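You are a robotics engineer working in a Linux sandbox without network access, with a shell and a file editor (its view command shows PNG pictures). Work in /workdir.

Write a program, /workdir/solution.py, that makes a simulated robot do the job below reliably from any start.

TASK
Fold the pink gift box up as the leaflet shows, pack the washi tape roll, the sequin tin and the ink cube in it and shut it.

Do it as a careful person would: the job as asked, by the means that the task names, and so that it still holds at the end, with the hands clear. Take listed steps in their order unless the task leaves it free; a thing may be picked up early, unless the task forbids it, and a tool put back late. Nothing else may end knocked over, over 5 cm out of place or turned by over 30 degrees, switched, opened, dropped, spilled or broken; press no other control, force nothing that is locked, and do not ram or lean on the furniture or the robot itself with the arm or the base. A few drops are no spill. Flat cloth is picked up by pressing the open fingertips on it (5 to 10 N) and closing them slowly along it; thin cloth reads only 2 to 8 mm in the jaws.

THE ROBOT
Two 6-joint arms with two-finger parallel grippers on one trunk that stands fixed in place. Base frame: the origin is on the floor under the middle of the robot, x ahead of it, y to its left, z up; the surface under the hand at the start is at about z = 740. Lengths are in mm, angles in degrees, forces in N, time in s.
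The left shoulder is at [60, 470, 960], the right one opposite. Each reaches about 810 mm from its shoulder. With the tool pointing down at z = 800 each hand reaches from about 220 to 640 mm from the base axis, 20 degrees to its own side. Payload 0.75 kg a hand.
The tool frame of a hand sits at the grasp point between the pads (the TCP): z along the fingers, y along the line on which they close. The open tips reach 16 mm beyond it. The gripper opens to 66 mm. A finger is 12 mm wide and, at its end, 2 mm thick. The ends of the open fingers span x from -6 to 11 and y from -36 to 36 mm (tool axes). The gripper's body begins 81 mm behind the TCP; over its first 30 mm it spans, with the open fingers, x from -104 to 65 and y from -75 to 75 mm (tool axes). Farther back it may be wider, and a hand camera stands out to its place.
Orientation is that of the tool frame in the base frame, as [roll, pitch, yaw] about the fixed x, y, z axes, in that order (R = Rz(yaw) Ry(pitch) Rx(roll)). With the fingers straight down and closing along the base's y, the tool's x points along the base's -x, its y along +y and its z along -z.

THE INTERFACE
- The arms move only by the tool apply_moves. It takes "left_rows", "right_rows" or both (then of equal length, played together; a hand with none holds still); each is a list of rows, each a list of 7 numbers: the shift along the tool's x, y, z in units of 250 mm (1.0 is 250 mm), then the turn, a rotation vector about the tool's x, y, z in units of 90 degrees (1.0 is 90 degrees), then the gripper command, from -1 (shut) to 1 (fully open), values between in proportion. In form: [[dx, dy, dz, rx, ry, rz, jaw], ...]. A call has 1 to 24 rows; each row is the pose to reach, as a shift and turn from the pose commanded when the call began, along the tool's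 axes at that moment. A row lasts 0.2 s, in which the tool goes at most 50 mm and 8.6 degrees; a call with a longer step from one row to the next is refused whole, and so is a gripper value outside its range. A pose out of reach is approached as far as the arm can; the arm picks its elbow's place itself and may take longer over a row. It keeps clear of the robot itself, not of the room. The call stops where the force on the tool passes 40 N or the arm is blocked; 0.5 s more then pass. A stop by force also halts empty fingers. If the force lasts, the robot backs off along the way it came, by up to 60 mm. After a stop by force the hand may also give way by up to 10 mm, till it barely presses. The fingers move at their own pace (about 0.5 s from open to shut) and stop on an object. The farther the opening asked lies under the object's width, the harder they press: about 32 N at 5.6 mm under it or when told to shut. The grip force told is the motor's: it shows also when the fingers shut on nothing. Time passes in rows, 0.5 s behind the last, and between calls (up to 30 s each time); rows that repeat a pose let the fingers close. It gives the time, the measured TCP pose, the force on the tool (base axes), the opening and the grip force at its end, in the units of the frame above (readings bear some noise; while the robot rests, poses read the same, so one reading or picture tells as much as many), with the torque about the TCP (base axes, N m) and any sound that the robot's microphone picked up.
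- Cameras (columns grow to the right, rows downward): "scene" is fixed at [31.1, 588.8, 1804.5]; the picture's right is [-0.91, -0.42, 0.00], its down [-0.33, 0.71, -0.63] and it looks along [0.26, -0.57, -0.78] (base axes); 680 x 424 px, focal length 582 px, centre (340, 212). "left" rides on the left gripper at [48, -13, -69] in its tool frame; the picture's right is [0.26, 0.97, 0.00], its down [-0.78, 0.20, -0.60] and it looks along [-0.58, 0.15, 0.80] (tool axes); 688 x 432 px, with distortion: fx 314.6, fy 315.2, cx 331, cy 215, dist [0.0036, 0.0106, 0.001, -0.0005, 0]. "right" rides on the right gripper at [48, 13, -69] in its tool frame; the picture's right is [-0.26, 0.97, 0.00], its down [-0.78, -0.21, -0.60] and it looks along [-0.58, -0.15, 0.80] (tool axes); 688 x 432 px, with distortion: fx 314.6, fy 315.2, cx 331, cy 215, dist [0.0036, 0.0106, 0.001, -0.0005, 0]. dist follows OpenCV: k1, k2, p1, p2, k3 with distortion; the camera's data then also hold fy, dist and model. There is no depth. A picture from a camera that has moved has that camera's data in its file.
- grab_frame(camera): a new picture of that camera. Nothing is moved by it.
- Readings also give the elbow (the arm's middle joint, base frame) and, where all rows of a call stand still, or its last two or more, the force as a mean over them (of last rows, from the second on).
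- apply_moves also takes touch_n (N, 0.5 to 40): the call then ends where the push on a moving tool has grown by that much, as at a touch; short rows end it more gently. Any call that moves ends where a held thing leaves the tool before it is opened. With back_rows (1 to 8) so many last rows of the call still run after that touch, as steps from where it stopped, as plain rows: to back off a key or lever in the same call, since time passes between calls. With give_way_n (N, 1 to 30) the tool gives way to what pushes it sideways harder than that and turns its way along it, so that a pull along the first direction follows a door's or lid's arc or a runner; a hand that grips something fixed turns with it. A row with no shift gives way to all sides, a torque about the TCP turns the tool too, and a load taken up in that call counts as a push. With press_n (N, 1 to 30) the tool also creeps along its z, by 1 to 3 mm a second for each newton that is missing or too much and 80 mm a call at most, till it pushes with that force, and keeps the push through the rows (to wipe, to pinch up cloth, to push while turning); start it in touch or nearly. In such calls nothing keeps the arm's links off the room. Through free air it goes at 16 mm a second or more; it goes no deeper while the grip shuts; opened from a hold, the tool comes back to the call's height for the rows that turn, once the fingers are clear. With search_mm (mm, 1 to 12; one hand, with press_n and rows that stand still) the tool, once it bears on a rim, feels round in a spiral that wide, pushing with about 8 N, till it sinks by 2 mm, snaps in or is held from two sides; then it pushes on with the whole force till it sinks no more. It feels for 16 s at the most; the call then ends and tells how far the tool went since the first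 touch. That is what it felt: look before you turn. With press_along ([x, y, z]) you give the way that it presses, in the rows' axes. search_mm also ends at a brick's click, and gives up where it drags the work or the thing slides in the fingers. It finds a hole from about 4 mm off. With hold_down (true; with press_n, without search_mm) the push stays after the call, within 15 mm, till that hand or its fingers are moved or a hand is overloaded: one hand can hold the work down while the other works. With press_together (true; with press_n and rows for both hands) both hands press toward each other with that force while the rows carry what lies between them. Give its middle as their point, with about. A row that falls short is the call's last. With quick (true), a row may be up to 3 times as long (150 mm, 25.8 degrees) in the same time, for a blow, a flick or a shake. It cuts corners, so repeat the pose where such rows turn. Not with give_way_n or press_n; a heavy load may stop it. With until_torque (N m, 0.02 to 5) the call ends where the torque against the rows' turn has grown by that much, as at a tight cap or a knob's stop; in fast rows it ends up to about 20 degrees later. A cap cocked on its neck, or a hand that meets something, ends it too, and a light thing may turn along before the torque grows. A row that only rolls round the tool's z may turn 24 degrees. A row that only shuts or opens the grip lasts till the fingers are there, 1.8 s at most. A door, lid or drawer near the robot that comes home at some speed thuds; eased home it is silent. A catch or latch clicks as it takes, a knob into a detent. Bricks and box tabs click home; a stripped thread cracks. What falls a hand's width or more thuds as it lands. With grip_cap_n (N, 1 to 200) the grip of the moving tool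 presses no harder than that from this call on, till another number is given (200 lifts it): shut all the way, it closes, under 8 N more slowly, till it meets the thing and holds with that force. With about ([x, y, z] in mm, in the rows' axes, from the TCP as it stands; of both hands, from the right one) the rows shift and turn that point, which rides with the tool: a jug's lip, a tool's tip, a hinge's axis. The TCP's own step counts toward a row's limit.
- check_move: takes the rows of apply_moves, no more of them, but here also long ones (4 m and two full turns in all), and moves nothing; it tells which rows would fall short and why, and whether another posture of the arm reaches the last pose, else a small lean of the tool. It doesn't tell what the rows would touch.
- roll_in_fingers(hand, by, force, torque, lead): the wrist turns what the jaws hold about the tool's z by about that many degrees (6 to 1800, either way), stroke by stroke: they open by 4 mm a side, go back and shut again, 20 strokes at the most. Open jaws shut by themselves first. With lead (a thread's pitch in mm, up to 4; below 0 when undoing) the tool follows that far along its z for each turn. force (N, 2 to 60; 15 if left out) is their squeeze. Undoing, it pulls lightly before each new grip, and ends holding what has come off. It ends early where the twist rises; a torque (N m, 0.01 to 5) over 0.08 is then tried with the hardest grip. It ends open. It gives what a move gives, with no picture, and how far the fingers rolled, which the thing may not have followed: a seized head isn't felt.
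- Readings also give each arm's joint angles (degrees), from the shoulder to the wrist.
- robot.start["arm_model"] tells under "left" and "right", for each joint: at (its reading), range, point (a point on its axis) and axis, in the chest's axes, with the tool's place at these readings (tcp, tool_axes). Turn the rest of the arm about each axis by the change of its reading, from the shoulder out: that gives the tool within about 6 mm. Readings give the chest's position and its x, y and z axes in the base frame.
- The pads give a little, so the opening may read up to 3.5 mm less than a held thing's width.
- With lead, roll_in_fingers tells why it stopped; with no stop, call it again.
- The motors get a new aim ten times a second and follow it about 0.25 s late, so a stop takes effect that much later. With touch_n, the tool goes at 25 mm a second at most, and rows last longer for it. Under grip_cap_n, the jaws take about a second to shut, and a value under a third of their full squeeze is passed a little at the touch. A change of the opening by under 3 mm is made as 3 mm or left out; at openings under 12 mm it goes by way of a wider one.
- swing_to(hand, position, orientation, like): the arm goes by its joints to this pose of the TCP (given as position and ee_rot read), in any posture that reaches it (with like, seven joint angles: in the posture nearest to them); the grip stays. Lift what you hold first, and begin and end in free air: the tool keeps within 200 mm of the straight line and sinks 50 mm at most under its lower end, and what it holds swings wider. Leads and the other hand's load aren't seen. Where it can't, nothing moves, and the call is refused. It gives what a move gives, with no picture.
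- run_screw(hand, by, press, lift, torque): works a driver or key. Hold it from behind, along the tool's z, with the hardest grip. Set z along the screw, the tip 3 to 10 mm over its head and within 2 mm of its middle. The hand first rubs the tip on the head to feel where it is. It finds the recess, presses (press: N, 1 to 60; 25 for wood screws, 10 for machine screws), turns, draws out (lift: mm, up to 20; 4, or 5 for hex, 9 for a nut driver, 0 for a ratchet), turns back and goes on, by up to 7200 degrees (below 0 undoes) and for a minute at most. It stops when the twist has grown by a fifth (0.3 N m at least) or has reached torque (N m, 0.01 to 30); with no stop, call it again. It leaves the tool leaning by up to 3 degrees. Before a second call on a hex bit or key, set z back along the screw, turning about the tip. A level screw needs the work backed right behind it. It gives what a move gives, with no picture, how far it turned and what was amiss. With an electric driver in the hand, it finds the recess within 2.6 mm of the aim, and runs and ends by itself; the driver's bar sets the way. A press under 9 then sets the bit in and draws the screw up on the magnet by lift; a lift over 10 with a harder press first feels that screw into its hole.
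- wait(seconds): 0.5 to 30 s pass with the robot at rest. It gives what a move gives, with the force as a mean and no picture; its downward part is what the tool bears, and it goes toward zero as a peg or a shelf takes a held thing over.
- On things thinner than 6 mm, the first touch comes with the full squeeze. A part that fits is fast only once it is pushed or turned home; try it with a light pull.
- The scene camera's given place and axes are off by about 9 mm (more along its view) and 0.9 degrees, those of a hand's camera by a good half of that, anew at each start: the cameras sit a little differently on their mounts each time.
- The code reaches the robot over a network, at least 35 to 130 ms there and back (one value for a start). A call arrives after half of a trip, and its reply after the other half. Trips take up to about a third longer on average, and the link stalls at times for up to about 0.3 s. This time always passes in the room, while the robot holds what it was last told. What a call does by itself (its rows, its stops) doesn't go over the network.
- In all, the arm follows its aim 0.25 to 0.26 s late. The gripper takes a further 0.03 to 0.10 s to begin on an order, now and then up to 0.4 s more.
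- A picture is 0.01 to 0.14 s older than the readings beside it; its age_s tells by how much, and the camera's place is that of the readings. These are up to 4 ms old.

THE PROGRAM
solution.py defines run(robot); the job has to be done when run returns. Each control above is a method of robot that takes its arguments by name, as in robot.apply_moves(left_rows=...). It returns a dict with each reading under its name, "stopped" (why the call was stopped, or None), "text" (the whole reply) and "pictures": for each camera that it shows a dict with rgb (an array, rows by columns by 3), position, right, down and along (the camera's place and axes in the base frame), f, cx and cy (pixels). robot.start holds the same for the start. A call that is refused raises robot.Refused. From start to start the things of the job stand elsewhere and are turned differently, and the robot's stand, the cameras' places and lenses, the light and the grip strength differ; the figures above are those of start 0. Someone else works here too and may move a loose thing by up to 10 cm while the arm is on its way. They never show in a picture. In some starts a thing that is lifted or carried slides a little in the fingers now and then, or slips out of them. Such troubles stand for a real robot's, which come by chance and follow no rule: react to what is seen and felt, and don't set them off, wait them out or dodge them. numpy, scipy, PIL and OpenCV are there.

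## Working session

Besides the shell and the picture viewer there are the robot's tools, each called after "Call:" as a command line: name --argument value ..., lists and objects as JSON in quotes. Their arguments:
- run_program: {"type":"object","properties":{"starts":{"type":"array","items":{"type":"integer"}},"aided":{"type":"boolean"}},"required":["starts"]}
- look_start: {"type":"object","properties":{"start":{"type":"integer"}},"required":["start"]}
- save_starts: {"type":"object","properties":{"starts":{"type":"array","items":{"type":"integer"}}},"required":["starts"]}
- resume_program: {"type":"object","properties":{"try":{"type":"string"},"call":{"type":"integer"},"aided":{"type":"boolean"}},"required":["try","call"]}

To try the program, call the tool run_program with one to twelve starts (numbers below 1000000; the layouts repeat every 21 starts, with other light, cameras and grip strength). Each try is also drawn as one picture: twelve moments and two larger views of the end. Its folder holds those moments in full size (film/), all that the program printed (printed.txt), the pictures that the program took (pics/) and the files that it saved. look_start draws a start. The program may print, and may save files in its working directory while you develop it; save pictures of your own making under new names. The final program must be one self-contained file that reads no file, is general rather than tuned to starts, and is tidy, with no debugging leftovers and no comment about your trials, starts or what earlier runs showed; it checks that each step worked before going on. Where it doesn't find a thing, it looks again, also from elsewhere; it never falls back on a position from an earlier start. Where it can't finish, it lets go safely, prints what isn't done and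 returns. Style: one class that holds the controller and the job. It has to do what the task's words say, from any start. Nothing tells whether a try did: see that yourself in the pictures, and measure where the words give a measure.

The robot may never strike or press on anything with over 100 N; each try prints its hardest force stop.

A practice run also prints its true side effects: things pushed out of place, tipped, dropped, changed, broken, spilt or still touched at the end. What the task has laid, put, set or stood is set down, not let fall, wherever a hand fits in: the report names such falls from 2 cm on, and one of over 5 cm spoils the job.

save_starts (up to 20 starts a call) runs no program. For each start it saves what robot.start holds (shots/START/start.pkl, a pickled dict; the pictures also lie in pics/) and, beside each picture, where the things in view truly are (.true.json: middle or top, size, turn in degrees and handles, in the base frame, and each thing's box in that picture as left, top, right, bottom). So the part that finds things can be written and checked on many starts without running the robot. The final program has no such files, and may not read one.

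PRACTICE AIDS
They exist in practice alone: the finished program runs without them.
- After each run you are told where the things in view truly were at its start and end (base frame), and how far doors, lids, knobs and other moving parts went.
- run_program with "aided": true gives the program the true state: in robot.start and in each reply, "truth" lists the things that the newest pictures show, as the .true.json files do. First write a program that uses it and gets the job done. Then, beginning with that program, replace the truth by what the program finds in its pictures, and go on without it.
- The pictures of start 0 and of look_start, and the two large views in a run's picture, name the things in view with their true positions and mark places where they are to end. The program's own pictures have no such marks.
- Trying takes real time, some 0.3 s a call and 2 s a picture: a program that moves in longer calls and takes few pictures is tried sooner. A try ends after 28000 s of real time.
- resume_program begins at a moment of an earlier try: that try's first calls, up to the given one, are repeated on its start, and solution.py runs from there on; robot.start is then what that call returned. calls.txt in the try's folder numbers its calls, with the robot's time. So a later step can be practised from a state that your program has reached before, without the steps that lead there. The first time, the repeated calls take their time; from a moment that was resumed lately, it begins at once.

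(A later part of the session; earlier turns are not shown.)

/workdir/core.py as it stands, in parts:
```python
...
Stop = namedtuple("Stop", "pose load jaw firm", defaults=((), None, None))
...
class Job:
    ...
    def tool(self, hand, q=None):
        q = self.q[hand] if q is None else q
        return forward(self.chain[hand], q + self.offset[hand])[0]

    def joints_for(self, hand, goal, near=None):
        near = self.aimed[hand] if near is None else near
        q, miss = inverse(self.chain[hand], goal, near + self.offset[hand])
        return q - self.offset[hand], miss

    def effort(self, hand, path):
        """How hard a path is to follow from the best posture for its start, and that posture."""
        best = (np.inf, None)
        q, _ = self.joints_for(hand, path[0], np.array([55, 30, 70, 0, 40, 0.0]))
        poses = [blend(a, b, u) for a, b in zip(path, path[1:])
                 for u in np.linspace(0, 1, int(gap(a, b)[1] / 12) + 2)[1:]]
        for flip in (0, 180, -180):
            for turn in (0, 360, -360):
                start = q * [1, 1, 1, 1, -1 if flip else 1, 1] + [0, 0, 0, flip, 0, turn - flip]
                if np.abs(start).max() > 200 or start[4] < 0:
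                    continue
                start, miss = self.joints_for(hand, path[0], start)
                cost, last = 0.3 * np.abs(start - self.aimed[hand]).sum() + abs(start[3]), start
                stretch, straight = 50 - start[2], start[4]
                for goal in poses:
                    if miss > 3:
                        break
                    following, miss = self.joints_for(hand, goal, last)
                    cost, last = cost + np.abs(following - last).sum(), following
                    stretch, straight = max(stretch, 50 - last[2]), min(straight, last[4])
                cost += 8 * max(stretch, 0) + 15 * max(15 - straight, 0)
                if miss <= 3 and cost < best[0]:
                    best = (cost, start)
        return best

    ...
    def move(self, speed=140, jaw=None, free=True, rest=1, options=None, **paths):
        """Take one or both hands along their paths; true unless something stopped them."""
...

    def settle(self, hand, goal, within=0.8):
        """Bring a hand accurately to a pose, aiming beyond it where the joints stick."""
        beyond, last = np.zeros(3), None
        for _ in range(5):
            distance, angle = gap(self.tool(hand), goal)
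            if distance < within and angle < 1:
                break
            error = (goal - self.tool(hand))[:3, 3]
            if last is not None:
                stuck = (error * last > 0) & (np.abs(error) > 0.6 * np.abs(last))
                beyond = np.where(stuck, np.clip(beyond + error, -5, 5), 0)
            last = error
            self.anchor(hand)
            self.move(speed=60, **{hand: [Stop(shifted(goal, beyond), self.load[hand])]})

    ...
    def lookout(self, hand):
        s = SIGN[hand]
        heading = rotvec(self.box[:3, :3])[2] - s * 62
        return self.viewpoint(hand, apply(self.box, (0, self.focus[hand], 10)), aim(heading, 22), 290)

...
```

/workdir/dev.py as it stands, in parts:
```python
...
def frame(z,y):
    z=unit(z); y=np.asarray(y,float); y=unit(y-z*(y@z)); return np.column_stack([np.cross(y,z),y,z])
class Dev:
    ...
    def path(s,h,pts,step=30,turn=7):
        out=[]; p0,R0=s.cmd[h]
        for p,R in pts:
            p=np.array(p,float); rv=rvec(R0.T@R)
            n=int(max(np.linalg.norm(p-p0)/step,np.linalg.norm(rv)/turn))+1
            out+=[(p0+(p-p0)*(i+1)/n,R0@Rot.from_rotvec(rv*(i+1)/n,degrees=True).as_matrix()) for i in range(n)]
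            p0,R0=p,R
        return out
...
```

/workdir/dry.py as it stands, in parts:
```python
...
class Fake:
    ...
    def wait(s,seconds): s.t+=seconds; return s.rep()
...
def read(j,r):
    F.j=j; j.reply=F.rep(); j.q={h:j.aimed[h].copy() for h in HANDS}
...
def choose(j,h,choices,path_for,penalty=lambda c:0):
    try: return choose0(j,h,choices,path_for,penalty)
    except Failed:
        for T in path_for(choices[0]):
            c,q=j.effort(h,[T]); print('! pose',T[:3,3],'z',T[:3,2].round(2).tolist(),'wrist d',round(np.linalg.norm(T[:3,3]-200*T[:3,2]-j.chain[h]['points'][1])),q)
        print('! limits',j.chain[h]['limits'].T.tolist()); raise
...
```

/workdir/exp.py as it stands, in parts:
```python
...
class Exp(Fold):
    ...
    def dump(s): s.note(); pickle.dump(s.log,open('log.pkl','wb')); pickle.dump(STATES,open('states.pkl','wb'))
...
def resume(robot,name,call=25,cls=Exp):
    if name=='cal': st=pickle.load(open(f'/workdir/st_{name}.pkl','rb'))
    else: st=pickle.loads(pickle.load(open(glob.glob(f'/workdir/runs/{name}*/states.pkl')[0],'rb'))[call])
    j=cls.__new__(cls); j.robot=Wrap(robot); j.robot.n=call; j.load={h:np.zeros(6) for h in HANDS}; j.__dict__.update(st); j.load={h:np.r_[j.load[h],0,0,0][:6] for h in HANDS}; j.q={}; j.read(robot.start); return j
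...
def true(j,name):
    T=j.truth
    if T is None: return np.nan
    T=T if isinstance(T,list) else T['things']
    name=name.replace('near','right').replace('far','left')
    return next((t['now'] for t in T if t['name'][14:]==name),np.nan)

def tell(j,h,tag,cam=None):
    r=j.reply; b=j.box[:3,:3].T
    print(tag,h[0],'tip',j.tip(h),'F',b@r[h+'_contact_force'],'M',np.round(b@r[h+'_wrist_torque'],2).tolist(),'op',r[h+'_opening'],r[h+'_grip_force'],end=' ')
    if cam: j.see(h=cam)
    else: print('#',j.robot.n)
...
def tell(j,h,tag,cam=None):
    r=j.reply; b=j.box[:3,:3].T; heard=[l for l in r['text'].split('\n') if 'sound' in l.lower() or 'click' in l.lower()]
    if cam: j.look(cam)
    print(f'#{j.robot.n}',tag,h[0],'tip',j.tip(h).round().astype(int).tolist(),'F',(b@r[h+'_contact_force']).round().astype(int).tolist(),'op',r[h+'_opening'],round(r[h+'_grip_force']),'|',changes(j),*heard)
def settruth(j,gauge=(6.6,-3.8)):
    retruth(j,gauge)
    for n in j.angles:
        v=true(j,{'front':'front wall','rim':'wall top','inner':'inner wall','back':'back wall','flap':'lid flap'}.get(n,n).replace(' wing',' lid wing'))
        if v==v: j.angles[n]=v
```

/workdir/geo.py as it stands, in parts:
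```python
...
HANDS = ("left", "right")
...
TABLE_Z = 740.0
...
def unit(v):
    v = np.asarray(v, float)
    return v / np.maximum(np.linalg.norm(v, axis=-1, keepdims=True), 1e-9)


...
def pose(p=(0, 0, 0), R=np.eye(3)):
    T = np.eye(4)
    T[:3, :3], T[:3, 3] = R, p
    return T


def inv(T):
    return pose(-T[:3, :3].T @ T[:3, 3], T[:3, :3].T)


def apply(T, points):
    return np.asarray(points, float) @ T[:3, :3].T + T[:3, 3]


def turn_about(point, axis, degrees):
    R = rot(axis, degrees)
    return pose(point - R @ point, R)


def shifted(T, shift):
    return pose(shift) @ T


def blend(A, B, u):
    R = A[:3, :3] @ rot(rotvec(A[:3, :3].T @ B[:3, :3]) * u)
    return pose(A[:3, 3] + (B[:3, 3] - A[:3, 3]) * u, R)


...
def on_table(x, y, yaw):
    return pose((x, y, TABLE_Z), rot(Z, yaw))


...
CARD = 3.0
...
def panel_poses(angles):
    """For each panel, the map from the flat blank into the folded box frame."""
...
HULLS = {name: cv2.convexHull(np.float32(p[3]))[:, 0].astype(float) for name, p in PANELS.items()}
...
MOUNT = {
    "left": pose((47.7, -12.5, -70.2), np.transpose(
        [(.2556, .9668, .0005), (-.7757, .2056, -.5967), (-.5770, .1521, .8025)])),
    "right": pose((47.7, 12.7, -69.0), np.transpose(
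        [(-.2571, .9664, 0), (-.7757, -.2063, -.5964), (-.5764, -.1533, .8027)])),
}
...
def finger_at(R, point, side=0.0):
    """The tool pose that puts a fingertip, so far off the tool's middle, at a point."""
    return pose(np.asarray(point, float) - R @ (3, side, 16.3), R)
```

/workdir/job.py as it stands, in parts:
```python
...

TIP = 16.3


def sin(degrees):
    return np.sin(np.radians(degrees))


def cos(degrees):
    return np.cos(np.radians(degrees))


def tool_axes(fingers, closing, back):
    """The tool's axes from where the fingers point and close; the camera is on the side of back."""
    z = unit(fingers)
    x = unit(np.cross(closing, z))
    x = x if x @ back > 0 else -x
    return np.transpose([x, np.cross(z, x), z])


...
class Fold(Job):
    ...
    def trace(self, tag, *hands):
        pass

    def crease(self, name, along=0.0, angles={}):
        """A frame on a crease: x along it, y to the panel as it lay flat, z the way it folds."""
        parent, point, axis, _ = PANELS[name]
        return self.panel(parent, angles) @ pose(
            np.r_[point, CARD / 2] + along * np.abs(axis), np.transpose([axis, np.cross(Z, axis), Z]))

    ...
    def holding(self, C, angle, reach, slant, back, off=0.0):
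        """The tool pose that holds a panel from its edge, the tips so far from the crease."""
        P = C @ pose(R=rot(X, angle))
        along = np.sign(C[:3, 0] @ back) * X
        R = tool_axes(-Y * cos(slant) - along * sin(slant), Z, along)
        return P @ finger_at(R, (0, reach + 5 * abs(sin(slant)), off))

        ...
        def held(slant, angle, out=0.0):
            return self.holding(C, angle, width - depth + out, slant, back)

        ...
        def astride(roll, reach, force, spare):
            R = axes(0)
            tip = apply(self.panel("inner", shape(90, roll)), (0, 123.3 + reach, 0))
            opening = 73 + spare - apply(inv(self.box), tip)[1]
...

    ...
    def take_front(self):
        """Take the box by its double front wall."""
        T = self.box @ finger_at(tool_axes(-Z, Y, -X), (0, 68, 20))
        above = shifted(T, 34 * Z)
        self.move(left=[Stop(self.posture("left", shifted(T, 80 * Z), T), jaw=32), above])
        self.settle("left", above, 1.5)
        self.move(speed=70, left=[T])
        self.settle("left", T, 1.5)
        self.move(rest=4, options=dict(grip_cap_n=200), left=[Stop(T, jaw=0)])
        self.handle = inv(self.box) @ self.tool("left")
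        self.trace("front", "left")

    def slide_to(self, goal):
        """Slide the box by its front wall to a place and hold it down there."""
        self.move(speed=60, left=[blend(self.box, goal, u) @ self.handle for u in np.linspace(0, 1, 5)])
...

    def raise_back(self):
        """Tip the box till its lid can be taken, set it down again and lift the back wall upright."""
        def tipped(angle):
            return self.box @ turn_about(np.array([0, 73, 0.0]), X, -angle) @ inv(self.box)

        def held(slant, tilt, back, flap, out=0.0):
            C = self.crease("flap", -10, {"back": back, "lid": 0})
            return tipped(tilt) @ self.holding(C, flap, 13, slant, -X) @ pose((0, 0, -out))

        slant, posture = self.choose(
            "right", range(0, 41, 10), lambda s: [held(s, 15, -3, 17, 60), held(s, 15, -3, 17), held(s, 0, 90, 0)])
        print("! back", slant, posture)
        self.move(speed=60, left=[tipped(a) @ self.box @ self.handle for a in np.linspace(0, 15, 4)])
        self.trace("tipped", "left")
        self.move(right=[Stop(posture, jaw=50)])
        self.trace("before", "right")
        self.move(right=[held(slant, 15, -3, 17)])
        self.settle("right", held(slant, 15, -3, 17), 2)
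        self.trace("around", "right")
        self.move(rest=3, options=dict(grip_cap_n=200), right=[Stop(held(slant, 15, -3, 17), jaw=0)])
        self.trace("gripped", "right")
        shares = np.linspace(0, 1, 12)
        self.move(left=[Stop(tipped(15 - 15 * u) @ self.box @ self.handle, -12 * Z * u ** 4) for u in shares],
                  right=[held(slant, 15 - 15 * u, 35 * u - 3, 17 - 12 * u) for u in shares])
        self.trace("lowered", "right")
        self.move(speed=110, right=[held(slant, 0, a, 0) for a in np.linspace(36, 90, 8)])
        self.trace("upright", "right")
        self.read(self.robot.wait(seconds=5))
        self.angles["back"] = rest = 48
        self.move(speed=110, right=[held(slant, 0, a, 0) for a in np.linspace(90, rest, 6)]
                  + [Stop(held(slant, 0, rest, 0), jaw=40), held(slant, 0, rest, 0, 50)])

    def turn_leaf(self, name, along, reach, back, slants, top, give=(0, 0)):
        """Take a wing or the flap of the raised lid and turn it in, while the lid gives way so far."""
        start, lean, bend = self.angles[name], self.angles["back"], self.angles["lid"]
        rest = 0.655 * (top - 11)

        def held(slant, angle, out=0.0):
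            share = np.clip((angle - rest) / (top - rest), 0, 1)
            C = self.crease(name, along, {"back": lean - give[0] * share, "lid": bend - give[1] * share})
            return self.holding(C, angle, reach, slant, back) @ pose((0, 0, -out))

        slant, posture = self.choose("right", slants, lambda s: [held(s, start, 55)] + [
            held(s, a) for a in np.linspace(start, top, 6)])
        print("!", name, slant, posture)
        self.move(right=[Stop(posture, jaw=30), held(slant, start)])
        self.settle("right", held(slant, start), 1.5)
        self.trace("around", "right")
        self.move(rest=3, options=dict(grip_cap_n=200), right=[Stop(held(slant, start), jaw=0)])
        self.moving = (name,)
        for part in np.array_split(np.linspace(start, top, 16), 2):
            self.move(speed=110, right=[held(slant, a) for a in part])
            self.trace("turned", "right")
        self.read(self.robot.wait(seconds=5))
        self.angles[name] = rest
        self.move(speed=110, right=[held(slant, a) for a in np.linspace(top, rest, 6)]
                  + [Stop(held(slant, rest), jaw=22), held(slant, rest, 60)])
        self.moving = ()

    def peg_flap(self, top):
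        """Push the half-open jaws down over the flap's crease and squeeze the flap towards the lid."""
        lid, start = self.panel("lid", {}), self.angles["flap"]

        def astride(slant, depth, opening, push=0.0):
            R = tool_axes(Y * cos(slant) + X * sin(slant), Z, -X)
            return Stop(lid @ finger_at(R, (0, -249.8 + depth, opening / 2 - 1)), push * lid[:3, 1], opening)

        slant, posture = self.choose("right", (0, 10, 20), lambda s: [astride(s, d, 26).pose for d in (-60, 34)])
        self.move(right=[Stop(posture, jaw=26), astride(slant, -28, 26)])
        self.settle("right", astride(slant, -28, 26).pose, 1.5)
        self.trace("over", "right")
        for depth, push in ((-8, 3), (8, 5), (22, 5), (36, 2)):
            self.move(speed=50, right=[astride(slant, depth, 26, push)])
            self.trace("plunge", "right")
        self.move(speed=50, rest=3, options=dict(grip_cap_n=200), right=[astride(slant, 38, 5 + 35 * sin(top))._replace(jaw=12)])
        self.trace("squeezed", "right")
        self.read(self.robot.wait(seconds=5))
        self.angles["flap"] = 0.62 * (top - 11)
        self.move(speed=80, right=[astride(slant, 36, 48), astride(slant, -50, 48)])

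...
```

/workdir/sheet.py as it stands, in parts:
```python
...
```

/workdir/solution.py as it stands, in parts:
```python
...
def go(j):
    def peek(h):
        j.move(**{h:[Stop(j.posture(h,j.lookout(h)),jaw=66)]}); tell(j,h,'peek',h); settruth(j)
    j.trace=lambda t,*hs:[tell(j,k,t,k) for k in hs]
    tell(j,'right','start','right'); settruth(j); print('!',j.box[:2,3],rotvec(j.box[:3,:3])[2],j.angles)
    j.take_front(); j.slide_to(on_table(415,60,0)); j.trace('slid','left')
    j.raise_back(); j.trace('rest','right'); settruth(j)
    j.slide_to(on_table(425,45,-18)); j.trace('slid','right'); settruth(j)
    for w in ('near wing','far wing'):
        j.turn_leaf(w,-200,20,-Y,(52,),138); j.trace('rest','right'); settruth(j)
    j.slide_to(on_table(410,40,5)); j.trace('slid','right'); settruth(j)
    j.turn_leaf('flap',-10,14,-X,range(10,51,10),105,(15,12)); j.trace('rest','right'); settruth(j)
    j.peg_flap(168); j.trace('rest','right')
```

View /workdir/v/a.png

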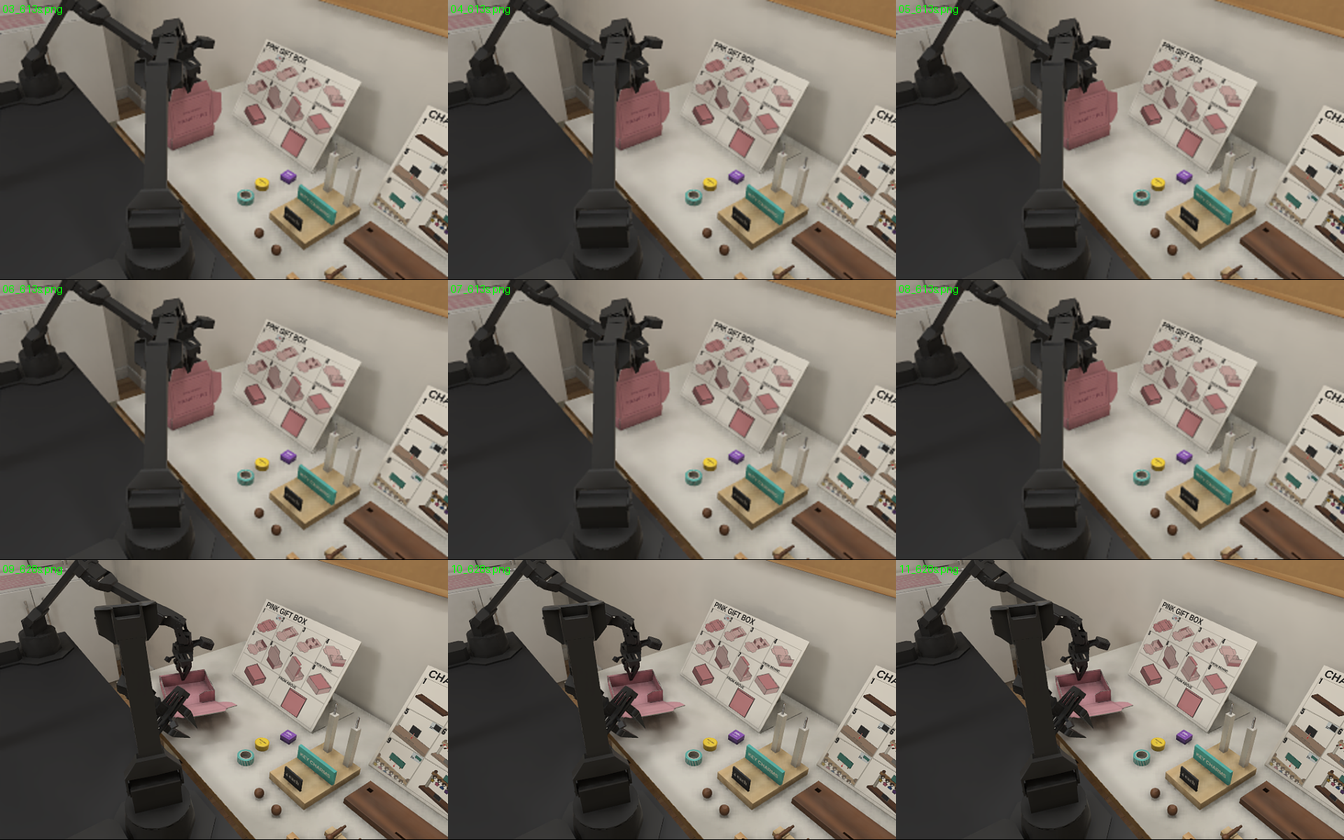

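```bash
cd /workdir && python - <<'E'
import json,glob
for s in range(20):
    T={}
    for f in glob.glob(f'shots/{s}/pics/*.true.json'):
        for t in json.load(open(f))['things']: T[t['name']]=t
    g=lambda n:([round(x) for x in T[n]['centre'][:2]] if n in T else None)
    L=T.get('leaflet'); b=T.get('pink gift box')
    print(s,'box',g('pink gift box'),b and round(b['yaw']%360-180),'leaf',L and (L['centre'],L['size'],L['yaw'],L['tilt']),'tape',g('washi tape roll'),'tin',g('sequin tin'),'cube',g('ink cube'),'post',g('stand post'),[ (n,g(n)) for n in T if not n.startswith('pink') and n not in('leaflet','washi tape roll','sequin tin','ink cube','stand post','price board','header sign','ball nut')])
E
```

```text
0 box [348, 64] -5 leaf None tape [341, -284] tin [431, -362] cube [516, -337] post [574, -452] []
1 box [397, 3] 18 leaf None tape [291, -288] tin [419, -334] cube [579, -297] post [574, -522] [('parts holder', [492, -487]), ('charm peg', [393, -646])]
2 box [444, 2] -9 leaf None tape [302, -311] tin [412, -341] cube [547, -327] post None []
3 box [416, 35] -1 leaf None tape [380, -333] tin [453, -317] cube [537, -336] post [574, -452] []
4 box [366, 27] 14 leaf None tape [313, -355] tin [474, -352] cube [545, -274] post None []
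5 box [474, 34] -25 leaf None tape [469, -280] tin [380, -301] cube [592, -332] post None []
6 box [429, 17] -7 leaf None tape [342, -314] tin [467, -339] cube [536, -327] post None []
7 box [470, 31] -18 leaf None tape [372, -304] tin [507, -318] cube [581, -301] post [624, -502] []
8 box [443, 19] 13 leaf None tape [314, -280] tin [443, -335] cube [506, -331] post None []
9 box [429, 49] 12 leaf None tape None tin [471, -330] cube [547, -297] post [574, -522] [('parts holder', [492, -487])]
10 box [421, 36] 11 leaf None tape [388, -304] tin [517, -320] cube [588, -326] post None []
11 box [479, 24] -3 leaf None tape [385, -322] tin [479, -322] cube [561, -334] post [574, -522] [('parts holder', [492, -487])]
12 box [430, 27] 1 leaf None tape [292, -289] tin [466, -363] cube [534, -363] post [574, -522] [('parts holder', [492, -487])]
13 box [448, 29] -6 leaf None tape [319, -336] tin [412, -323] cube [514, -377] post [574, -452] []
14 box [447, 39] -5 leaf None tape [357, -304] tin [533, -312] cube [664, -264] post [624, -402] [('parts holder', [542, -437])]
15 box [462, 56] 0 leaf None tape [394, -350] tin [530, -359] cube [456, -278] post None []
16 box [406, 41] 1 leaf None tape [349, -305] tin [474, -301] cube [422, -376] post None []
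17 box [395, 48] -14 leaf None tape [338, -304] tin [417, -310] cube [501, -283] post [574, -452] []
18 box [474, 12] -11 leaf None tape None tin [451, -334] cube [543, -317] post [574, -452] [('parts holder', [492, -487])]
19 box [443, 65] 16 leaf None tape [380, -332] tin [470, -347] cube [538, -350] post [574, -522] [('parts holder', [492, -487])]
```

```bash
cd /workdir && cat top.py; grep -h "leaflet" -r runs/*/printed.txt | head -3; python - <<'E'
import pickle,glob
seen=set()
for f in glob.glob('runs/*/log.pkl'):
    for l in pickle.load(open(f,'rb')):
        T=l.get('truth')
        if not T: continue
        for t in (T if isinstance(T,list) else T['things']):
            if t['name']=='leaflet' and f.split('_')[1] not in seen: seen.add(f.split('_')[1]); print(f,t)
E
```

```text
from exp import *
import json
from PIL import Image,ImageDraw
ims=[]
for i in range(20):
    S=pickle.load(open(f'shots/{i}/start.pkl','rb'))
    T={}
    for c in ['scene','left','right']:
        for t in json.load(open(f'shots/{i}/pics/000_{c}.true.json'))['things']: T[t['name']]=t
    p=S['pictures']['scene']; cam=pose(p['position'],np.transpose([p['right'],p['down'],p['along']]))
    L=[table_view(p,cam,p['rgb'][...,k].astype(float),0,3.0,(120,-480),(680,900))[0] for k in range(3)]
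    im=Image.fromarray(np.uint8(np.nan_to_num(np.dstack(L)))[::-1,::-1]); d=ImageDraw.Draw(im)
    for x in (200,400,600): d.line([0,(800-x)/3,300,(800-x)/3],fill=(0,0,255))
    for y in (-200,0,200): d.line([(420-y)/3,0,(420-y)/3,230],fill=(0,0,255))
    b=T['pink gift box']; d.text((2,2),f"{i} {b['centre'][:2]} {(b['yaw'])%360-180}",fill=(255,0,0))
    ims.append(np.array(im))
import sheet; sheet.sheet(ims,5)
runs/005_start5/log.pkl {'name': 'leaflet', 'centre': [736.0, -167.0, 873.0], 'size': [420.0, 193.0, 265.0], 'yaw': -92.0, 'tilt': 0, 'foot_top_z': [740.0, 1005.0]}
runs/005_start3/log.pkl {'name': 'leaflet', 'centre': [712.0, -148.0, 873.0], 'size': [420.0, 193.0, 265.0], 'yaw': -91.0, 'tilt': 0, 'foot_top_z': [740.0, 1005.0]}
```

```bash
cd /workdir && python top.py
```

```text
(no output)
```

View /workdir/v/a.png

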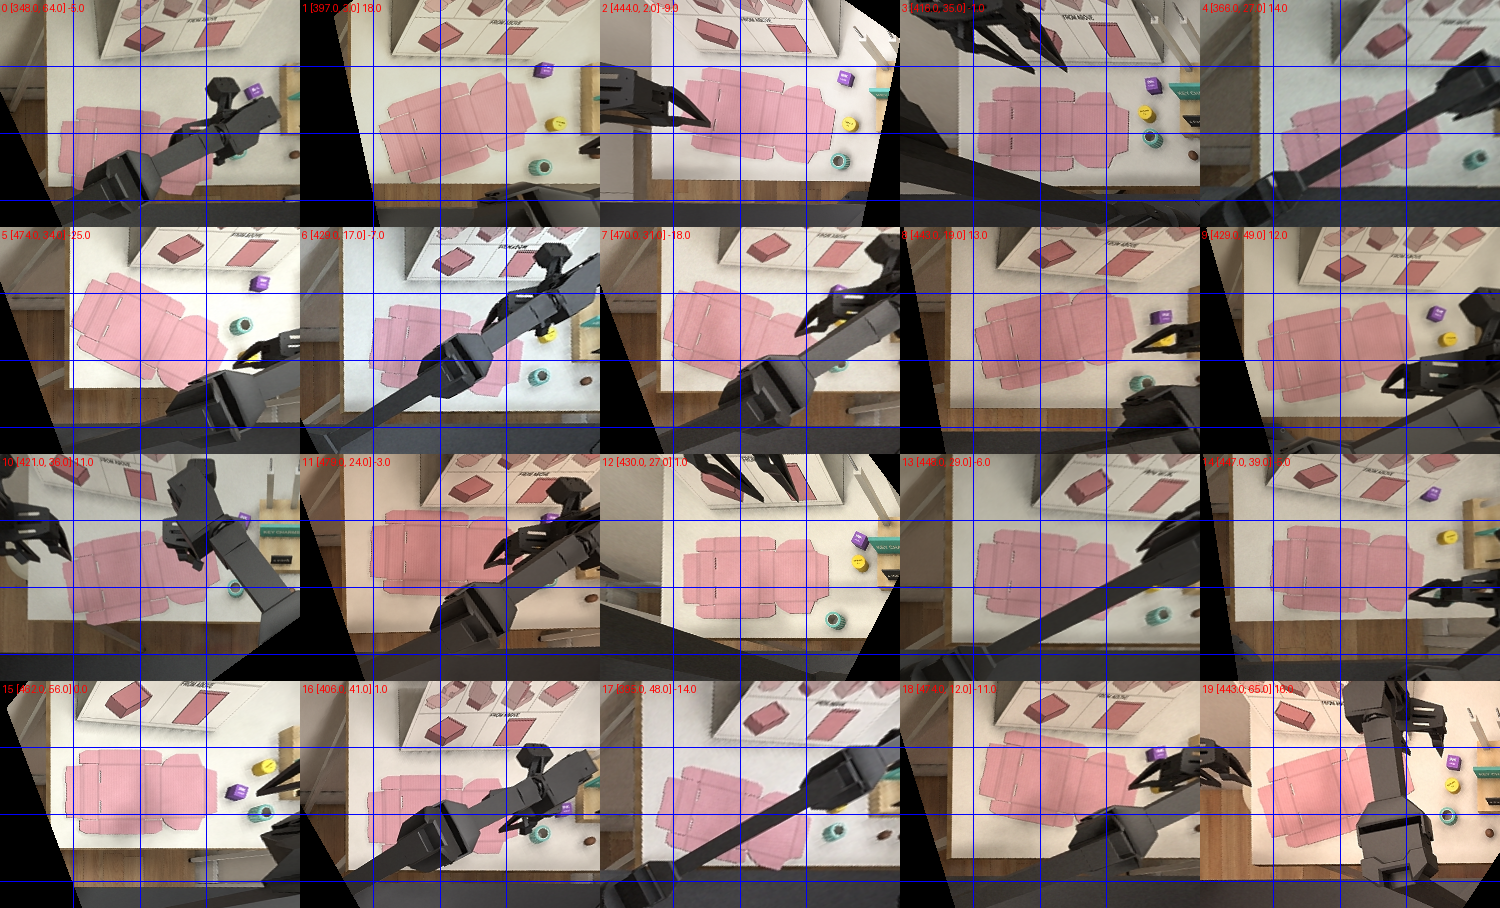

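```bash
cd /workdir && cat >> geo.py <<'E'


TIP = 16.3


def hand_spheres(hand, opening):
    """Spheres (x, y, z, radius) that fill out a gripper in its tool frame."""
    fingers = [(3, side * (opening / 2 + 0.8 + 0.215 * u), TIP - u, 4 + 0.2 * u)
               for side in (-1, 1) for u in (4, 13, 24, 38, 56, 80)]
    return np.array(fingers + [(5, y, -104, 29) for y in (-34, 0, 34)] + [
        (-78, 0, -108, 31), (-45, 0, -108, 31), (50, MOUNT[hand][1, 3], -83, 20),
        (0, 0, -150, 36), (0, 0, -200, 40)])


def room_distance(points):
    """How far points are from the robot's platform, the leaflet's place and the things on the right."""
    x, y, z = points.T
    height = z - TABLE_Z
    return np.min([np.hypot(np.maximum(x - 205, 0), np.maximum(height - 90, 0)),
                   0.87 * (600 + 0.57 * height - x),
                   np.hypot(np.maximum(y + 240, 0), np.maximum(height - 24, 0)),
                   np.hypot(np.maximum(y + 400, 0), np.maximum(height - 75, 0)),
                   np.linalg.norm(np.maximum([560 - x, y + 390, height - 185], 0), axis=0)], 0)


def card_distance(poses, points):
    """How far points in the box frame are from the card."""
    nearest = np.full(len(points), np.inf)
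    for name, T in poses.items():
        local, corners = apply(inv(T), points), HULLS[name]
        out = unit(np.roll(corners, -1, 0) - corners) @ [[0, -1], [1, 0]]
        beyond = (local[:, :2] @ out.T - (corners * out).sum(1)).max(1)
        over = np.abs(local[:, 2] - CARD / 2) - CARD / 2
        nearest = np.minimum(nearest, np.hypot(np.maximum(beyond, 0), np.maximum(over, 0)))
    return nearest
E
python - <<'E'
s=open('/workdir/core.py').read()
s=s.replace('''                cost += 8 * max(stretch, 0) + 15 * max(15 - straight, 0)
''','''                cost += 8 * max(stretch, 0) + 15 * max(15 - straight, 0) + 60 * max(8 - room, 0)
''')
s=s.replace('''        for flip in (0, 180, -180):
''','''        body = hand_spheres(hand, 0)[12:]
        room = min((room_distance(apply(T, body[:, :3])) - body[:, 3]).min() for T in path)
        for flip in (0, 180, -180):
''')
s=s.replace('''    def settle(self''','''    def spheres(self, hand, q, opening):
        """Spheres that fill out a hand and its forearm, as their middles and radii."""
        model, T = hand_spheres(hand, opening), self.tool(hand, q)
        wrist, chain = apply(T, (0, 0, -200)), self.chain[hand]
        elbow = chain["points"][2]
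        for i in (1, 0):
            elbow = apply(turn_about(chain["points"][i], chain["axes"][i], q[i] - chain["at"][i]), elbow)
        forearm = np.linspace(wrist, elbow, 6)[1:]
        return np.vstack([apply(T, model[:, :3]), forearm]), np.r_[model[:, 3], np.full(5, 38)]

    def clearances(self, hand, postures, opening):
        """At each posture, a hand's distances from the card, the room and the other hand."""
        other, poses = HANDS[hand == "left"], panel_poses(self.angles)
        theirs, sizes = self.spheres(other, self.aimed[other], self.jaw[other])
        for q in postures:
            points, radii = self.spheres(hand, q, opening)
            card = np.inf if self.box is None else card_distance(poses, apply(inv(self.box), points))
            apart = (np.linalg.norm(points[:, None] - theirs, axis=2) - sizes).min(1)
            yield [(d - radii).min() for d in (card, np.minimum(room_distance(points), points[:, 2] - TABLE_Z), apart)]

    def route(self, hand, goal, opening):
        """Postures that lead to one, clear of everything: directly, or raised at either end."""
        def raised(q, lift):
            T = self.tool(hand, q)
            inward = unit((self.chain[hand]["points"][1] - T[:3, 3]) * (1, 1, 0))
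            return self.joints_for(hand, shifted(T, lift * Z + inward * max(lift - 60, 0)), q)[0]

        start, best = self.aimed[hand], (-np.inf, None)
        needed = np.minimum(np.min(list(self.clearances(hand, [start, goal], opening)), 0) - 3, (22, 15, 25))
        for lifts in ((0, 0), (50, 0), (0, 50), (50, 50), (110, 50), (50, 110), (110, 110), (170, 170)):
            way = [start, raised(start, lifts[0]), raised(goal, lifts[1]), goal]
            postures = [q for a, b in zip(way, way[1:]) for q in np.linspace(a, b, int(np.abs(b - a).max() / 5) + 2)]
            spare = (np.min(list(self.clearances(hand, postures, opening)), 0) - needed).min()
            best = max(best, (spare, [q for q, lift in zip(way[1:3], lifts) if lift] + [goal]), key=lambda b: b[0])
            if spare >= 0:
                break
        if best[0] < 0: print("! route", hand, round(best[0]), needed)
        return best[1]

    def swing(self, hand, posture, opening, *then):
        """Take a hand through free air to a posture, and on along a path."""
        way = self.route(hand, posture, max(opening, self.jaw[hand]))
        self.move(speed=200, **{hand: [Stop(q, jaw=opening) for q in way]})
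        if then:
            self.move(**{hand: list(then)})

    def settle(self''')
open('/workdir/core.py','w').write(s)
s=open('/workdir/job.py').read()
s=s.replace("TIP = 16.3\n","")
s=s.replace('''        self.move(left=[Stop(self.posture("left", shifted(T, 80 * Z), T), jaw=32), above])''','''        self.swing("left", self.posture("left", shifted(T, 80 * Z), T), 32, above)''')
s=s.replace('''        self.move(right=[Stop(posture, jaw=50)])
''','''        self.swing("right", posture, 50)
''')
s=s.replace('''        self.move(right=[Stop(posture, jaw=30), held(slant, start)])''','''        self.swing("right", posture, 30, held(slant, start))''')
s=s.replace('''        self.move(right=[Stop(posture, jaw=26), astride(slant, -28, 26)])''','''        self.swing("right", posture, 26, astride(slant, -28, 26))''')
s=s.replace('''        def held(slant, tilt, back, flap, out=0.0):
            C = self.crease("flap", -10, {"back": back, "lid": 0})
            return tipped(tilt) @ self.holding(C, flap, 13, slant, -X) @ pose((0, 0, -out))

        slant, posture = self.choose(
            "right", range(0, 41, 10), lambda s: [held(s, 15, -3, 17, 60), held(s, 15, -3, 17), held(s, 0, 90, 0)])''','''        def held(slant, tilt, back, flap, lid=0.0, out=0.0):
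            C = self.crease("flap", -10, {"back": back, "lid": lid})
            return tipped(tilt) @ self.holding(C, flap, 13, slant, -X) @ pose((0, 0, -out))

        slant, posture = self.choose(
            "right", range(0, 41, 10), lambda s: [held(s, 15, -3, 17, 0, 60), held(s, 15, -3, 17), held(s, 0, 91, -12, 30)])''')
s=s.replace('''held(slant, 15 - 15 * u, 35 * u - 3, 17 - 12 * u)''','''held(slant, 15 - 15 * u, 28 * u - 3, 17 - 14 * u, 10 * u)''')
s=s.replace('''right=[held(slant, 0, a, 0) for a in np.linspace(36, 90, 8)])''','''right=[held(slant, 0, 30 + 61 * u, -12 * u, 10 + 20 * u) for u in shares])''')
s=s.replace('''        self.angles["back"] = rest = 48
        self.move(speed=110, right=[held(slant, 0, a, 0) for a in np.linspace(90, rest, 6)]
                  + [Stop(held(slant, 0, rest, 0), jaw=40), held(slant, 0, rest, 0, 50)])''','''        self.angles.update(back=48, lid=12)
        self.move(speed=110, right=[held(slant, 0, 91 - 43 * u, -12 + 12 * u, 30 - 18 * u) for u in shares]
                  + [Stop(held(slant, 0, 48, 0, 12), jaw=40), held(slant, 0, 48, 0, 12, 55)])''')
open('/workdir/job.py','w').write(s)
E
sed -i 's/(52,),138/(45,52),138/; s/on_table(425,45,-18)/on_table(420,45,-18)/' solution.py; python dry.py | grep -v "finger/"
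```

```text
FAILED the right hand cannot reach [ 408. -259.  859.] 
! [426.6  21.2] 0.9999999999999998 {'front': 89.4, 'rim': 93.9, 'inner': 85.1, 'back': 0.0, 'lid': -0.0, 'flap': 0.3, 'far side': 90.4, 'far front ear': 93.6, 'far back ear': 93.0, 'far wing': 0.2, 'near side': 91.6, 'near front ear': 95.8, 'near back ear': 94.4, 'near wing': 0.4}
! pose [ 408.  -258.7  859.2] z [0.0, 0.87, -0.48] wrist d 350 [  5.9  25.4 120.7  79.3  63.7 -51.2]
! pose [ 408.  -206.2  830.1] z [0.0, 0.87, -0.48] wrist d 361 [ 14.2  31.3 118.2  87.9  58.9 -54.2]
! pose [408.   67.4 928.5] z [0.0, -0.33, -0.95] wrist d 713 None
! limits [[-172.0, -101.0, 19.0, -172.0, -102.0, -172.0], [172.0, 67.0, 175.0, 172.0, 123.0, 172.0]]
```

```bash
cd /workdir && python - <<'E'
s=open('/workdir/job.py').read()
a=s.index('    def raise_back'); b=s.index('    def turn_leaf')
s=s[:a]+'''    def raise_back(self, goal):
        """Tip the box till its lid can be taken, set it down again and lift the back wall upright."""
        def tipped(angle):
            return self.box @ turn_about(np.array([0, 73, 0.0]), X, -angle)

        def held(slant, box, back, lid, flap, out=0.0):
            C = self.crease("flap", -10, {"back": back, "lid": lid})
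            return box @ inv(self.box) @ self.holding(C, flap, 13, slant, -X) @ pose((0, 0, -out))

        slant, posture = self.choose("right", range(0, 41, 10), lambda s: [
            held(s, tipped(15), -3, 0, 17, 60), held(s, tipped(15), -3, 0, 17), held(s, goal, 91, 22, -13)])
        print("! back", slant, posture)
        first, shares = held(slant, tipped(15), -3, 0, 17), np.linspace(0, 1, 16)
        self.move(speed=60, left=[tipped(15 * u) @ self.handle for u in shares[::5]])
        self.trace("tipped", "left")
        self.swing("right", posture, 50, first)
        self.settle("right", first, 2)
        self.move(rest=3, options=dict(grip_cap_n=200), right=[Stop(first, jaw=0)])
        self.trace("gripped", "right")
        self.move(left=[tipped(15 - 15 * u) @ self.handle for u in shares],
                  right=[held(slant, tipped(15 - 15 * u), 28 * u - 3, 10 * u, 17 - 14 * u) for u in shares])
        self.trace("lowered", "right")
        places = [blend(self.box, goal, u) for u in shares]
        self.move(left=[Stop(box @ self.handle, -4 * Z) for box in places],
                  right=[held(slant, box, 25 + 45 * u, 10 + 4 * u, 3 - 8 * u) for box, u in zip(places, shares)])
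        self.slide_to(goal)
        self.move(speed=110, right=[held(slant, goal, 70 + 21 * u, 14 + 8 * u, -5 - 8 * u) for u in shares[::5]])
        self.trace("upright", "right")
        self.read(self.robot.wait(seconds=5))
        self.angles.update(back=48, lid=6)
        self.move(speed=110, right=[held(slant, goal, 91 - 43 * u, 22 - 16 * u, 13 * u - 13) for u in shares[::3]]
                  + [Stop(held(slant, goal, 48, 6, 0), jaw=40), held(slant, goal, 48, 6, 0, 55)])

'''+s[b:]
open('/workdir/job.py','w').write(s)
E
cat > solution.py <<'E'
import sys; sys.path.insert(0,'/workdir')
from exp import *
def run(robot):
    j=resume(robot,'066',326-1)
    try: go(j)
    finally: j.dump()
def go(j):
    def peek(h):
        j.move(**{h:[Stop(j.posture(h,j.lookout(h)),jaw=66)]}); tell(j,h,'peek',h); settruth(j)
    j.trace=lambda t,*hs:[tell(j,k,t,k) for k in hs]
    j.raise_back(on_table(410,0,0)); j.trace('rest','right'); settruth(j)
    for w,g in (('near wing',(440,10,0)),('far wing',(400,10,-18))):
        j.move(right=[shifted(j.tool('right'),(0,-30,60))])
        j.slide_to(on_table(*g)); j.trace('slid','right'); settruth(j)
        j.turn_leaf(w,-200,20,-Y,(45,52),138); j.trace('rest','right'); settruth(j)
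    j.move(right=[shifted(j.tool('right'),(0,-30,60))])
    j.slide_to(on_table(410,10,0)); j.trace('slid','right'); settruth(j)
    j.turn_leaf('flap',-10,14,-X,range(10,51,10),105,(15,12)); j.trace('rest','right'); settruth(j)
    j.peg_flap(168); j.trace('rest','right')
E
python dry.py | grep -v "finger/"; python - <<'E'
import pickle
print(sorted(pickle.load(open('/workdir/runs/066_start3/states.pkl','rb'))))
E
```

```text
! back 20 [ 10.8  17.5 140.8 113.1  53.5 -77.6]
! raise_back:339 r [('hand/hand', 2)]
! raise_back:343 r [('hand/hand', 4)]
! near wing 52 [  61.9    0.1  144.7 -119.4   23.3   10.4]
! far wing 52 [14.7 44.7 68.3 48.1 90.6 10.2]
! flap 10 [ 24.4   0.8 118.6  43.8  43.2   1. ]
ROW TOO LONG right 51.585310780268756 1.67367906264419
dry ok 144
[317, 318, 319, 320, 321, 322, 323, 324, 325, 326, 327, 328, 329, 330, 331, 332, 333, 334, 335, 336, 338, 339, 340, 341, 342, 343, 344]
```

```bash
cd /workdir && python - <<'E'
s=open('/workdir/job.py').read()
s=s.replace('''        T = self.box @ finger_at(tool_axes(-Z, Y, -X), (0, 68, 20))''','''        T = self.box @ finger_at(tool_axes(X * sin(32) - Z * cos(32), Y, -X), (0, 68, 20))''')
open('/workdir/job.py','w').write(s)
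E
sed -i 's/speed=200/speed=175/' core.py
sed -i "s/resume(robot,'066',326-1)/resume(robot,'066',317)/; s/    j.raise_back(on/    j.take_front(); j.slide_to(on_table(415,60,0)); j.trace('slid','left')\n    j.raise_back(on/" solution.py; python dry.py | grep -v "finger/"
```

```text
! back 20 [ 10.8  17.5 140.8 113.1  53.5 -77.6]
! raise_back:339 r [('hand/hand', 13)]
! raise_back:343 r [('hand/hand', 13)]
! near wing 52 [  61.9    0.1  144.7 -119.4   23.3   10.4]
! far wing 52 [14.7 44.7 68.3 48.1 90.6 10.2]
! flap 10 [ 24.4   0.8 118.6  43.8  43.2   1. ]
dry ok 154
```

```bash
cd /workdir && sed -i 's/X \* sin(32) - Z \* cos(32), Y, -X/X * sin(40) - Z * cos(40), Y, -X/' job.py && python dry.py | grep -v "finger/"
```

```text
! back 20 [ 10.8  17.5 140.8 113.1  53.5 -77.6]
! slide_to:310 l [('cam/near front ear', 1), ('cam/near side', 4)]
! near wing 52 [  61.9    0.1  144.7 -119.4   23.3   10.4]
! far wing 52 [14.7 44.7 68.3 48.1 90.6 10.2]
! flap 10 [ 24.4   0.8 118.6  43.8  43.2   1. ]
dry ok 154
```

Call:
resume_program --try "066_start3" --call 317 --aided true

```text
start 3: the program ran to its end; ended at 774 s after 112 calls; force stops 0; side effects: gift box front is still touched; gift box inner is still touched; picture: runs/067_start3/film.png
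truly, at the start (base frame, mm): pink gift box middle [416.0, 35.0, 741.0], turned 179.0 degrees; washi tape roll middle [380.0, -333.0, 750.0], turned -89.0 degrees; pink gift box inside top [416.0, 33.0, 743.0], turned 179.0 degrees; sequin tin middle [453.0, -317.0, 750.0], turned -84.0 degrees; ink cube middle [537.0, -336.0, 750.0], turned -82.0 degrees; pink gift box right side middle [312.0, 37.0, 741.0], turned to 0.0 degrees (shut 90.0, open 0.0); price board middle [409.0, -487.0, 777.0], turned -90.0 degrees; ball nut middle [329.0, -455.0, 752.0], turned -90.0 degrees; pink gift box right front ear middle [314.0, 134.0, 741.0], turned to -0.0 degrees (shut 90.0, open 0.0); pink gift box lid flap middle [411.0, -233.0, 741.0], turned to 0.0 degrees (shut 90.0, open 0.0); pink gift box front wall middle [418.0, 129.0, 741.0], turned to -0.0 degrees (shut 90.0, open 0.0); pink gift box right back ear middle [310.0, -57.0, 741.0], turned to 0.0 degrees (shut 90.0, open 0.0); header sign middle [489.0, -487.0, 779.0], turned -90.0 degrees; pink gift box wall top middle [419.0, 155.0, 741.0], turned to -0.0 degrees (shut 90.0, open 0.0); pink gift box back wall middle [414.0, -59.0, 741.0], turned to -0.0 degrees (shut 90.0, open 0.0); stand post middle [574.0, -452.0, 835.0], turned -90.0 degrees
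truly, at the end (base frame, mm): pink gift box middle [405.0, 13.0, 741.0], turned -179.0 degrees; washi tape roll middle [380.0, -333.0, 750.0], turned -89.0 degrees; pink gift box inside top [405.0, 12.0, 743.0], turned -179.0 degrees; sequin tin middle [453.0, -317.0, 750.0], turned -84.0 degrees; ink cube middle [537.0, -336.0, 750.0], turned -82.0 degrees; pink gift box front wall middle [404.0, 85.0, 764.0], turned to 89.5 degrees (shut 90.0, open 0.0); pink gift box inner wall middle [404.0, 79.0, 764.0], turned to 87.3 degrees (shut 90.0, open 0.0); pink gift box wall top middle [404.0, 82.0, 786.0], turned to 93.3 degrees (shut 90.0, open 0.0); pink gift box right front ear middle [352.0, 81.0, 763.0], turned to 89.6 degrees (shut 90.0, open 0.0); pink gift box left front ear middle [457.0, 83.0, 764.0], turned to 89.6 degrees (shut 90.0, open 0.0); pink gift box right side middle [325.0, 12.0, 764.0], turned to 91.5 degrees (shut 90.0, open 0.0); pink gift box lid flap middle [410.0, -217.0, 837.0], turned to 66.1 degrees (shut 90.0, open 0.0); pink gift box left side middle [487.0, 15.0, 764.0], turned to 90.2 degrees (shut 90.0, open 0.0); pink gift box right back ear middle [351.0, -54.0, 763.0], turned to 94.2 degrees (shut 90.0, open 0.0); pink gift box left back ear middle [463.0, -52.0, 764.0], turned to 92.8 degrees (shut 90.0, open 0.0); pink gift box lid middle [409.0, -159.0, 788.0], turned to 6.3 degrees (shut 90.0, open 0.0)
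truly, parts that move: pink gift box right side turns from 90 (shut) to 0 (open) degrees: 0 at the start, 0 to 91.6 on the way, 91.5 at the end; pink gift box right front ear turns from 90 (shut) to 0 (open) degrees: -0 at the start, -0 to 89.9 on the way, 89.6 at the end; pink gift box lid flap turns from 90 (shut) to 0 (open) degrees: 0 at the start, -23.5 to 134.8 on the way, 66.1 at the end; pink gift box front wall turns from 90 (shut) to 0 (open) degrees: -0 at the start, -0 to 90.5 on the way, 89.5 at the end; pink gift box right back ear turns from 90 (shut) to 0 (open) degrees: 0 at the start, 0 to 94.4 on the way, 94.2 at the end; pink gift box wall top turns from 90 (shut) to 0 (open) degrees: -0 at the start, -0 to 94.1 on the way, 93.3 at the end; pink gift box back wall turns from 90 (shut) to 0 (open) degrees: -0 at the start, -0.1 to 90.7 on the way, 40.5 at the end; pink gift box inner wall turns from 90 (shut) to 0 (open) degrees: 85.1 at the start, 85.1 to 87.4 on the way, 87.3 at the end
=93 box(420, 25, 1, 0)
#327 slid l tip [0, 69, 19] F [-4, 5, 20] op 8.7 20 |  box(408, 64, 0, 0)
! back 20 [ 10.8  17.5 140.8 113.1  53.5 -77.6]
#329 tipped l tip [0, 74, 20] F [2, -4, -6] op 8.7 20 |  box(408, 67, 0, 14)
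#334 gripped r tip [-9, -253, 83] F [-3, 0, 1] op 2.2 20 | FLAP=14 box(409, 68, 1, 14)
#336 lowered r tip [-10, -235, 107] F [1, -2, -5] op 2.0 20 | FLAP=4 LID=13 box(411, 64, 0, 2)
#346 upright r tip [-11, -15, 183] F [-5, -11, 0] op 2.2 20 | FLAP=-11 LID=23 BW=91 box(403, 4, 2, 0)
#350 rest r tip [-36, -216, 197] F [5, 3, -2] op 40.0 0 | fFE=90 FLAP=-1 LID=9 box(402, 2, 1, 0)
#355 slid r tip [-65, -256, 260] F [2, 2, -2] op 40.0 0 | BW=44 box(435, 15, 1, 0)
! near wing 52 [  59.2    0.5  146.1 -130.6   22.9   19.6]
#364 around r tip [-101, -155, 101] F [3, 3, -4] op 30.0 0 |  box(435, 14, 1, 0)
#367 turned r tip [-87, -139, 112] F [-4, -9, 4] op 2.2 20 | nW=63 LID=16 box(436, 15, 1, 0)
#369 turned r tip [-61, -142, 109] F [-10, -10, 6] op 2.5 20 | nW=135 FLAP=-24
#372 rest r tip [-86, -128, 171] F [1, 0, -4] op 22.1 0 | nW=79 FLAP=-10 LID=8 box(437, 16, 1, 0)
#376 slid r tip [9, -164, 233] F [1, 2, -2] op 22.1 0 | BW=42 box(394, 13, -17, 0)
! far wing 52 [12.9 45.5 70.1 50.1 90.3  4.1]
#384 around r tip [101, -160, 94] F [0, -1, 2] op 30.2 0 | 
#387 turned r tip [87, -144, 108] F [7, 9, -1] op 2.2 20 | fW=63 LID=10
#389 turned r tip [59, -147, 107] F [3, 7, -2] op 2.2 20 | fW=136 LID=9 FLAP=-15 BW=40 box(394, 12, -17, 1)
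#392 rest r tip [86, -143, 170] F [1, 1, -3] op 22.1 0 | fW=80 FLAP=-10 box(394, 13, -16, 0)
#396 slid r tip [31, -191, 232] F [2, 2, -2] op 22.1 0 |  box(405, 14, 1, 0)
! flap 10 [ 12.4   5.9 126.5  73.4  49.7 -34.5]
#404 around r tip [-11, -204, 143] F [5, 0, -3] op 30.0 0 | 
#407 turned r tip [-7, -193, 146] F [-4, -4, 3] op 2.2 20 | FLAP=41 LID=17 box(406, 14, 2, 0)
#409 turned r tip [-9, -226, 83] F [-3, -5, 2] op 2.2 20 | FLAP=101 LID=9 box(406, 14, 1, 0)
#412 rest r tip [-25, -163, 200] F [1, 0, -3] op 22.1 0 | FLAP=58 box(405, 14, 1, 0)
#416 over r tip [-1, -202, 162] F [4, 2, -2] op 26.3 0 | 
#418 plunge r tip [0, -188, 143] F [-5, -3, 3] op 26.3 0 | FLAP=83
#420 plunge r tip [0, -178, 130] F [-5, -5, 3] op 26.3 0 | FLAP=117 LID=11
#422 plunge r tip [1, -169, 119] F [-4, -3, 4] op 26.3 0 | FLAP=135
#424 plunge r tip [1, -159, 110] F [-4, -1, 2] op 26.3 0 | FLAP=68 LID=7
#426 squeezed r tip [3, -165, 105] F [1, 0, 3] op 12.3 0 |  box(405, 13, 1, 0)
#429 rest r tip [0, -208, 188] F [0, 1, -4] op 48.2 0 | FLAP=66
```

```bash
cd /workdir && python sheet.py 3 0.7 $(ls runs/067_start3/pics/*right.png | tail -7 | head -6)
```

```text
(no output)
```

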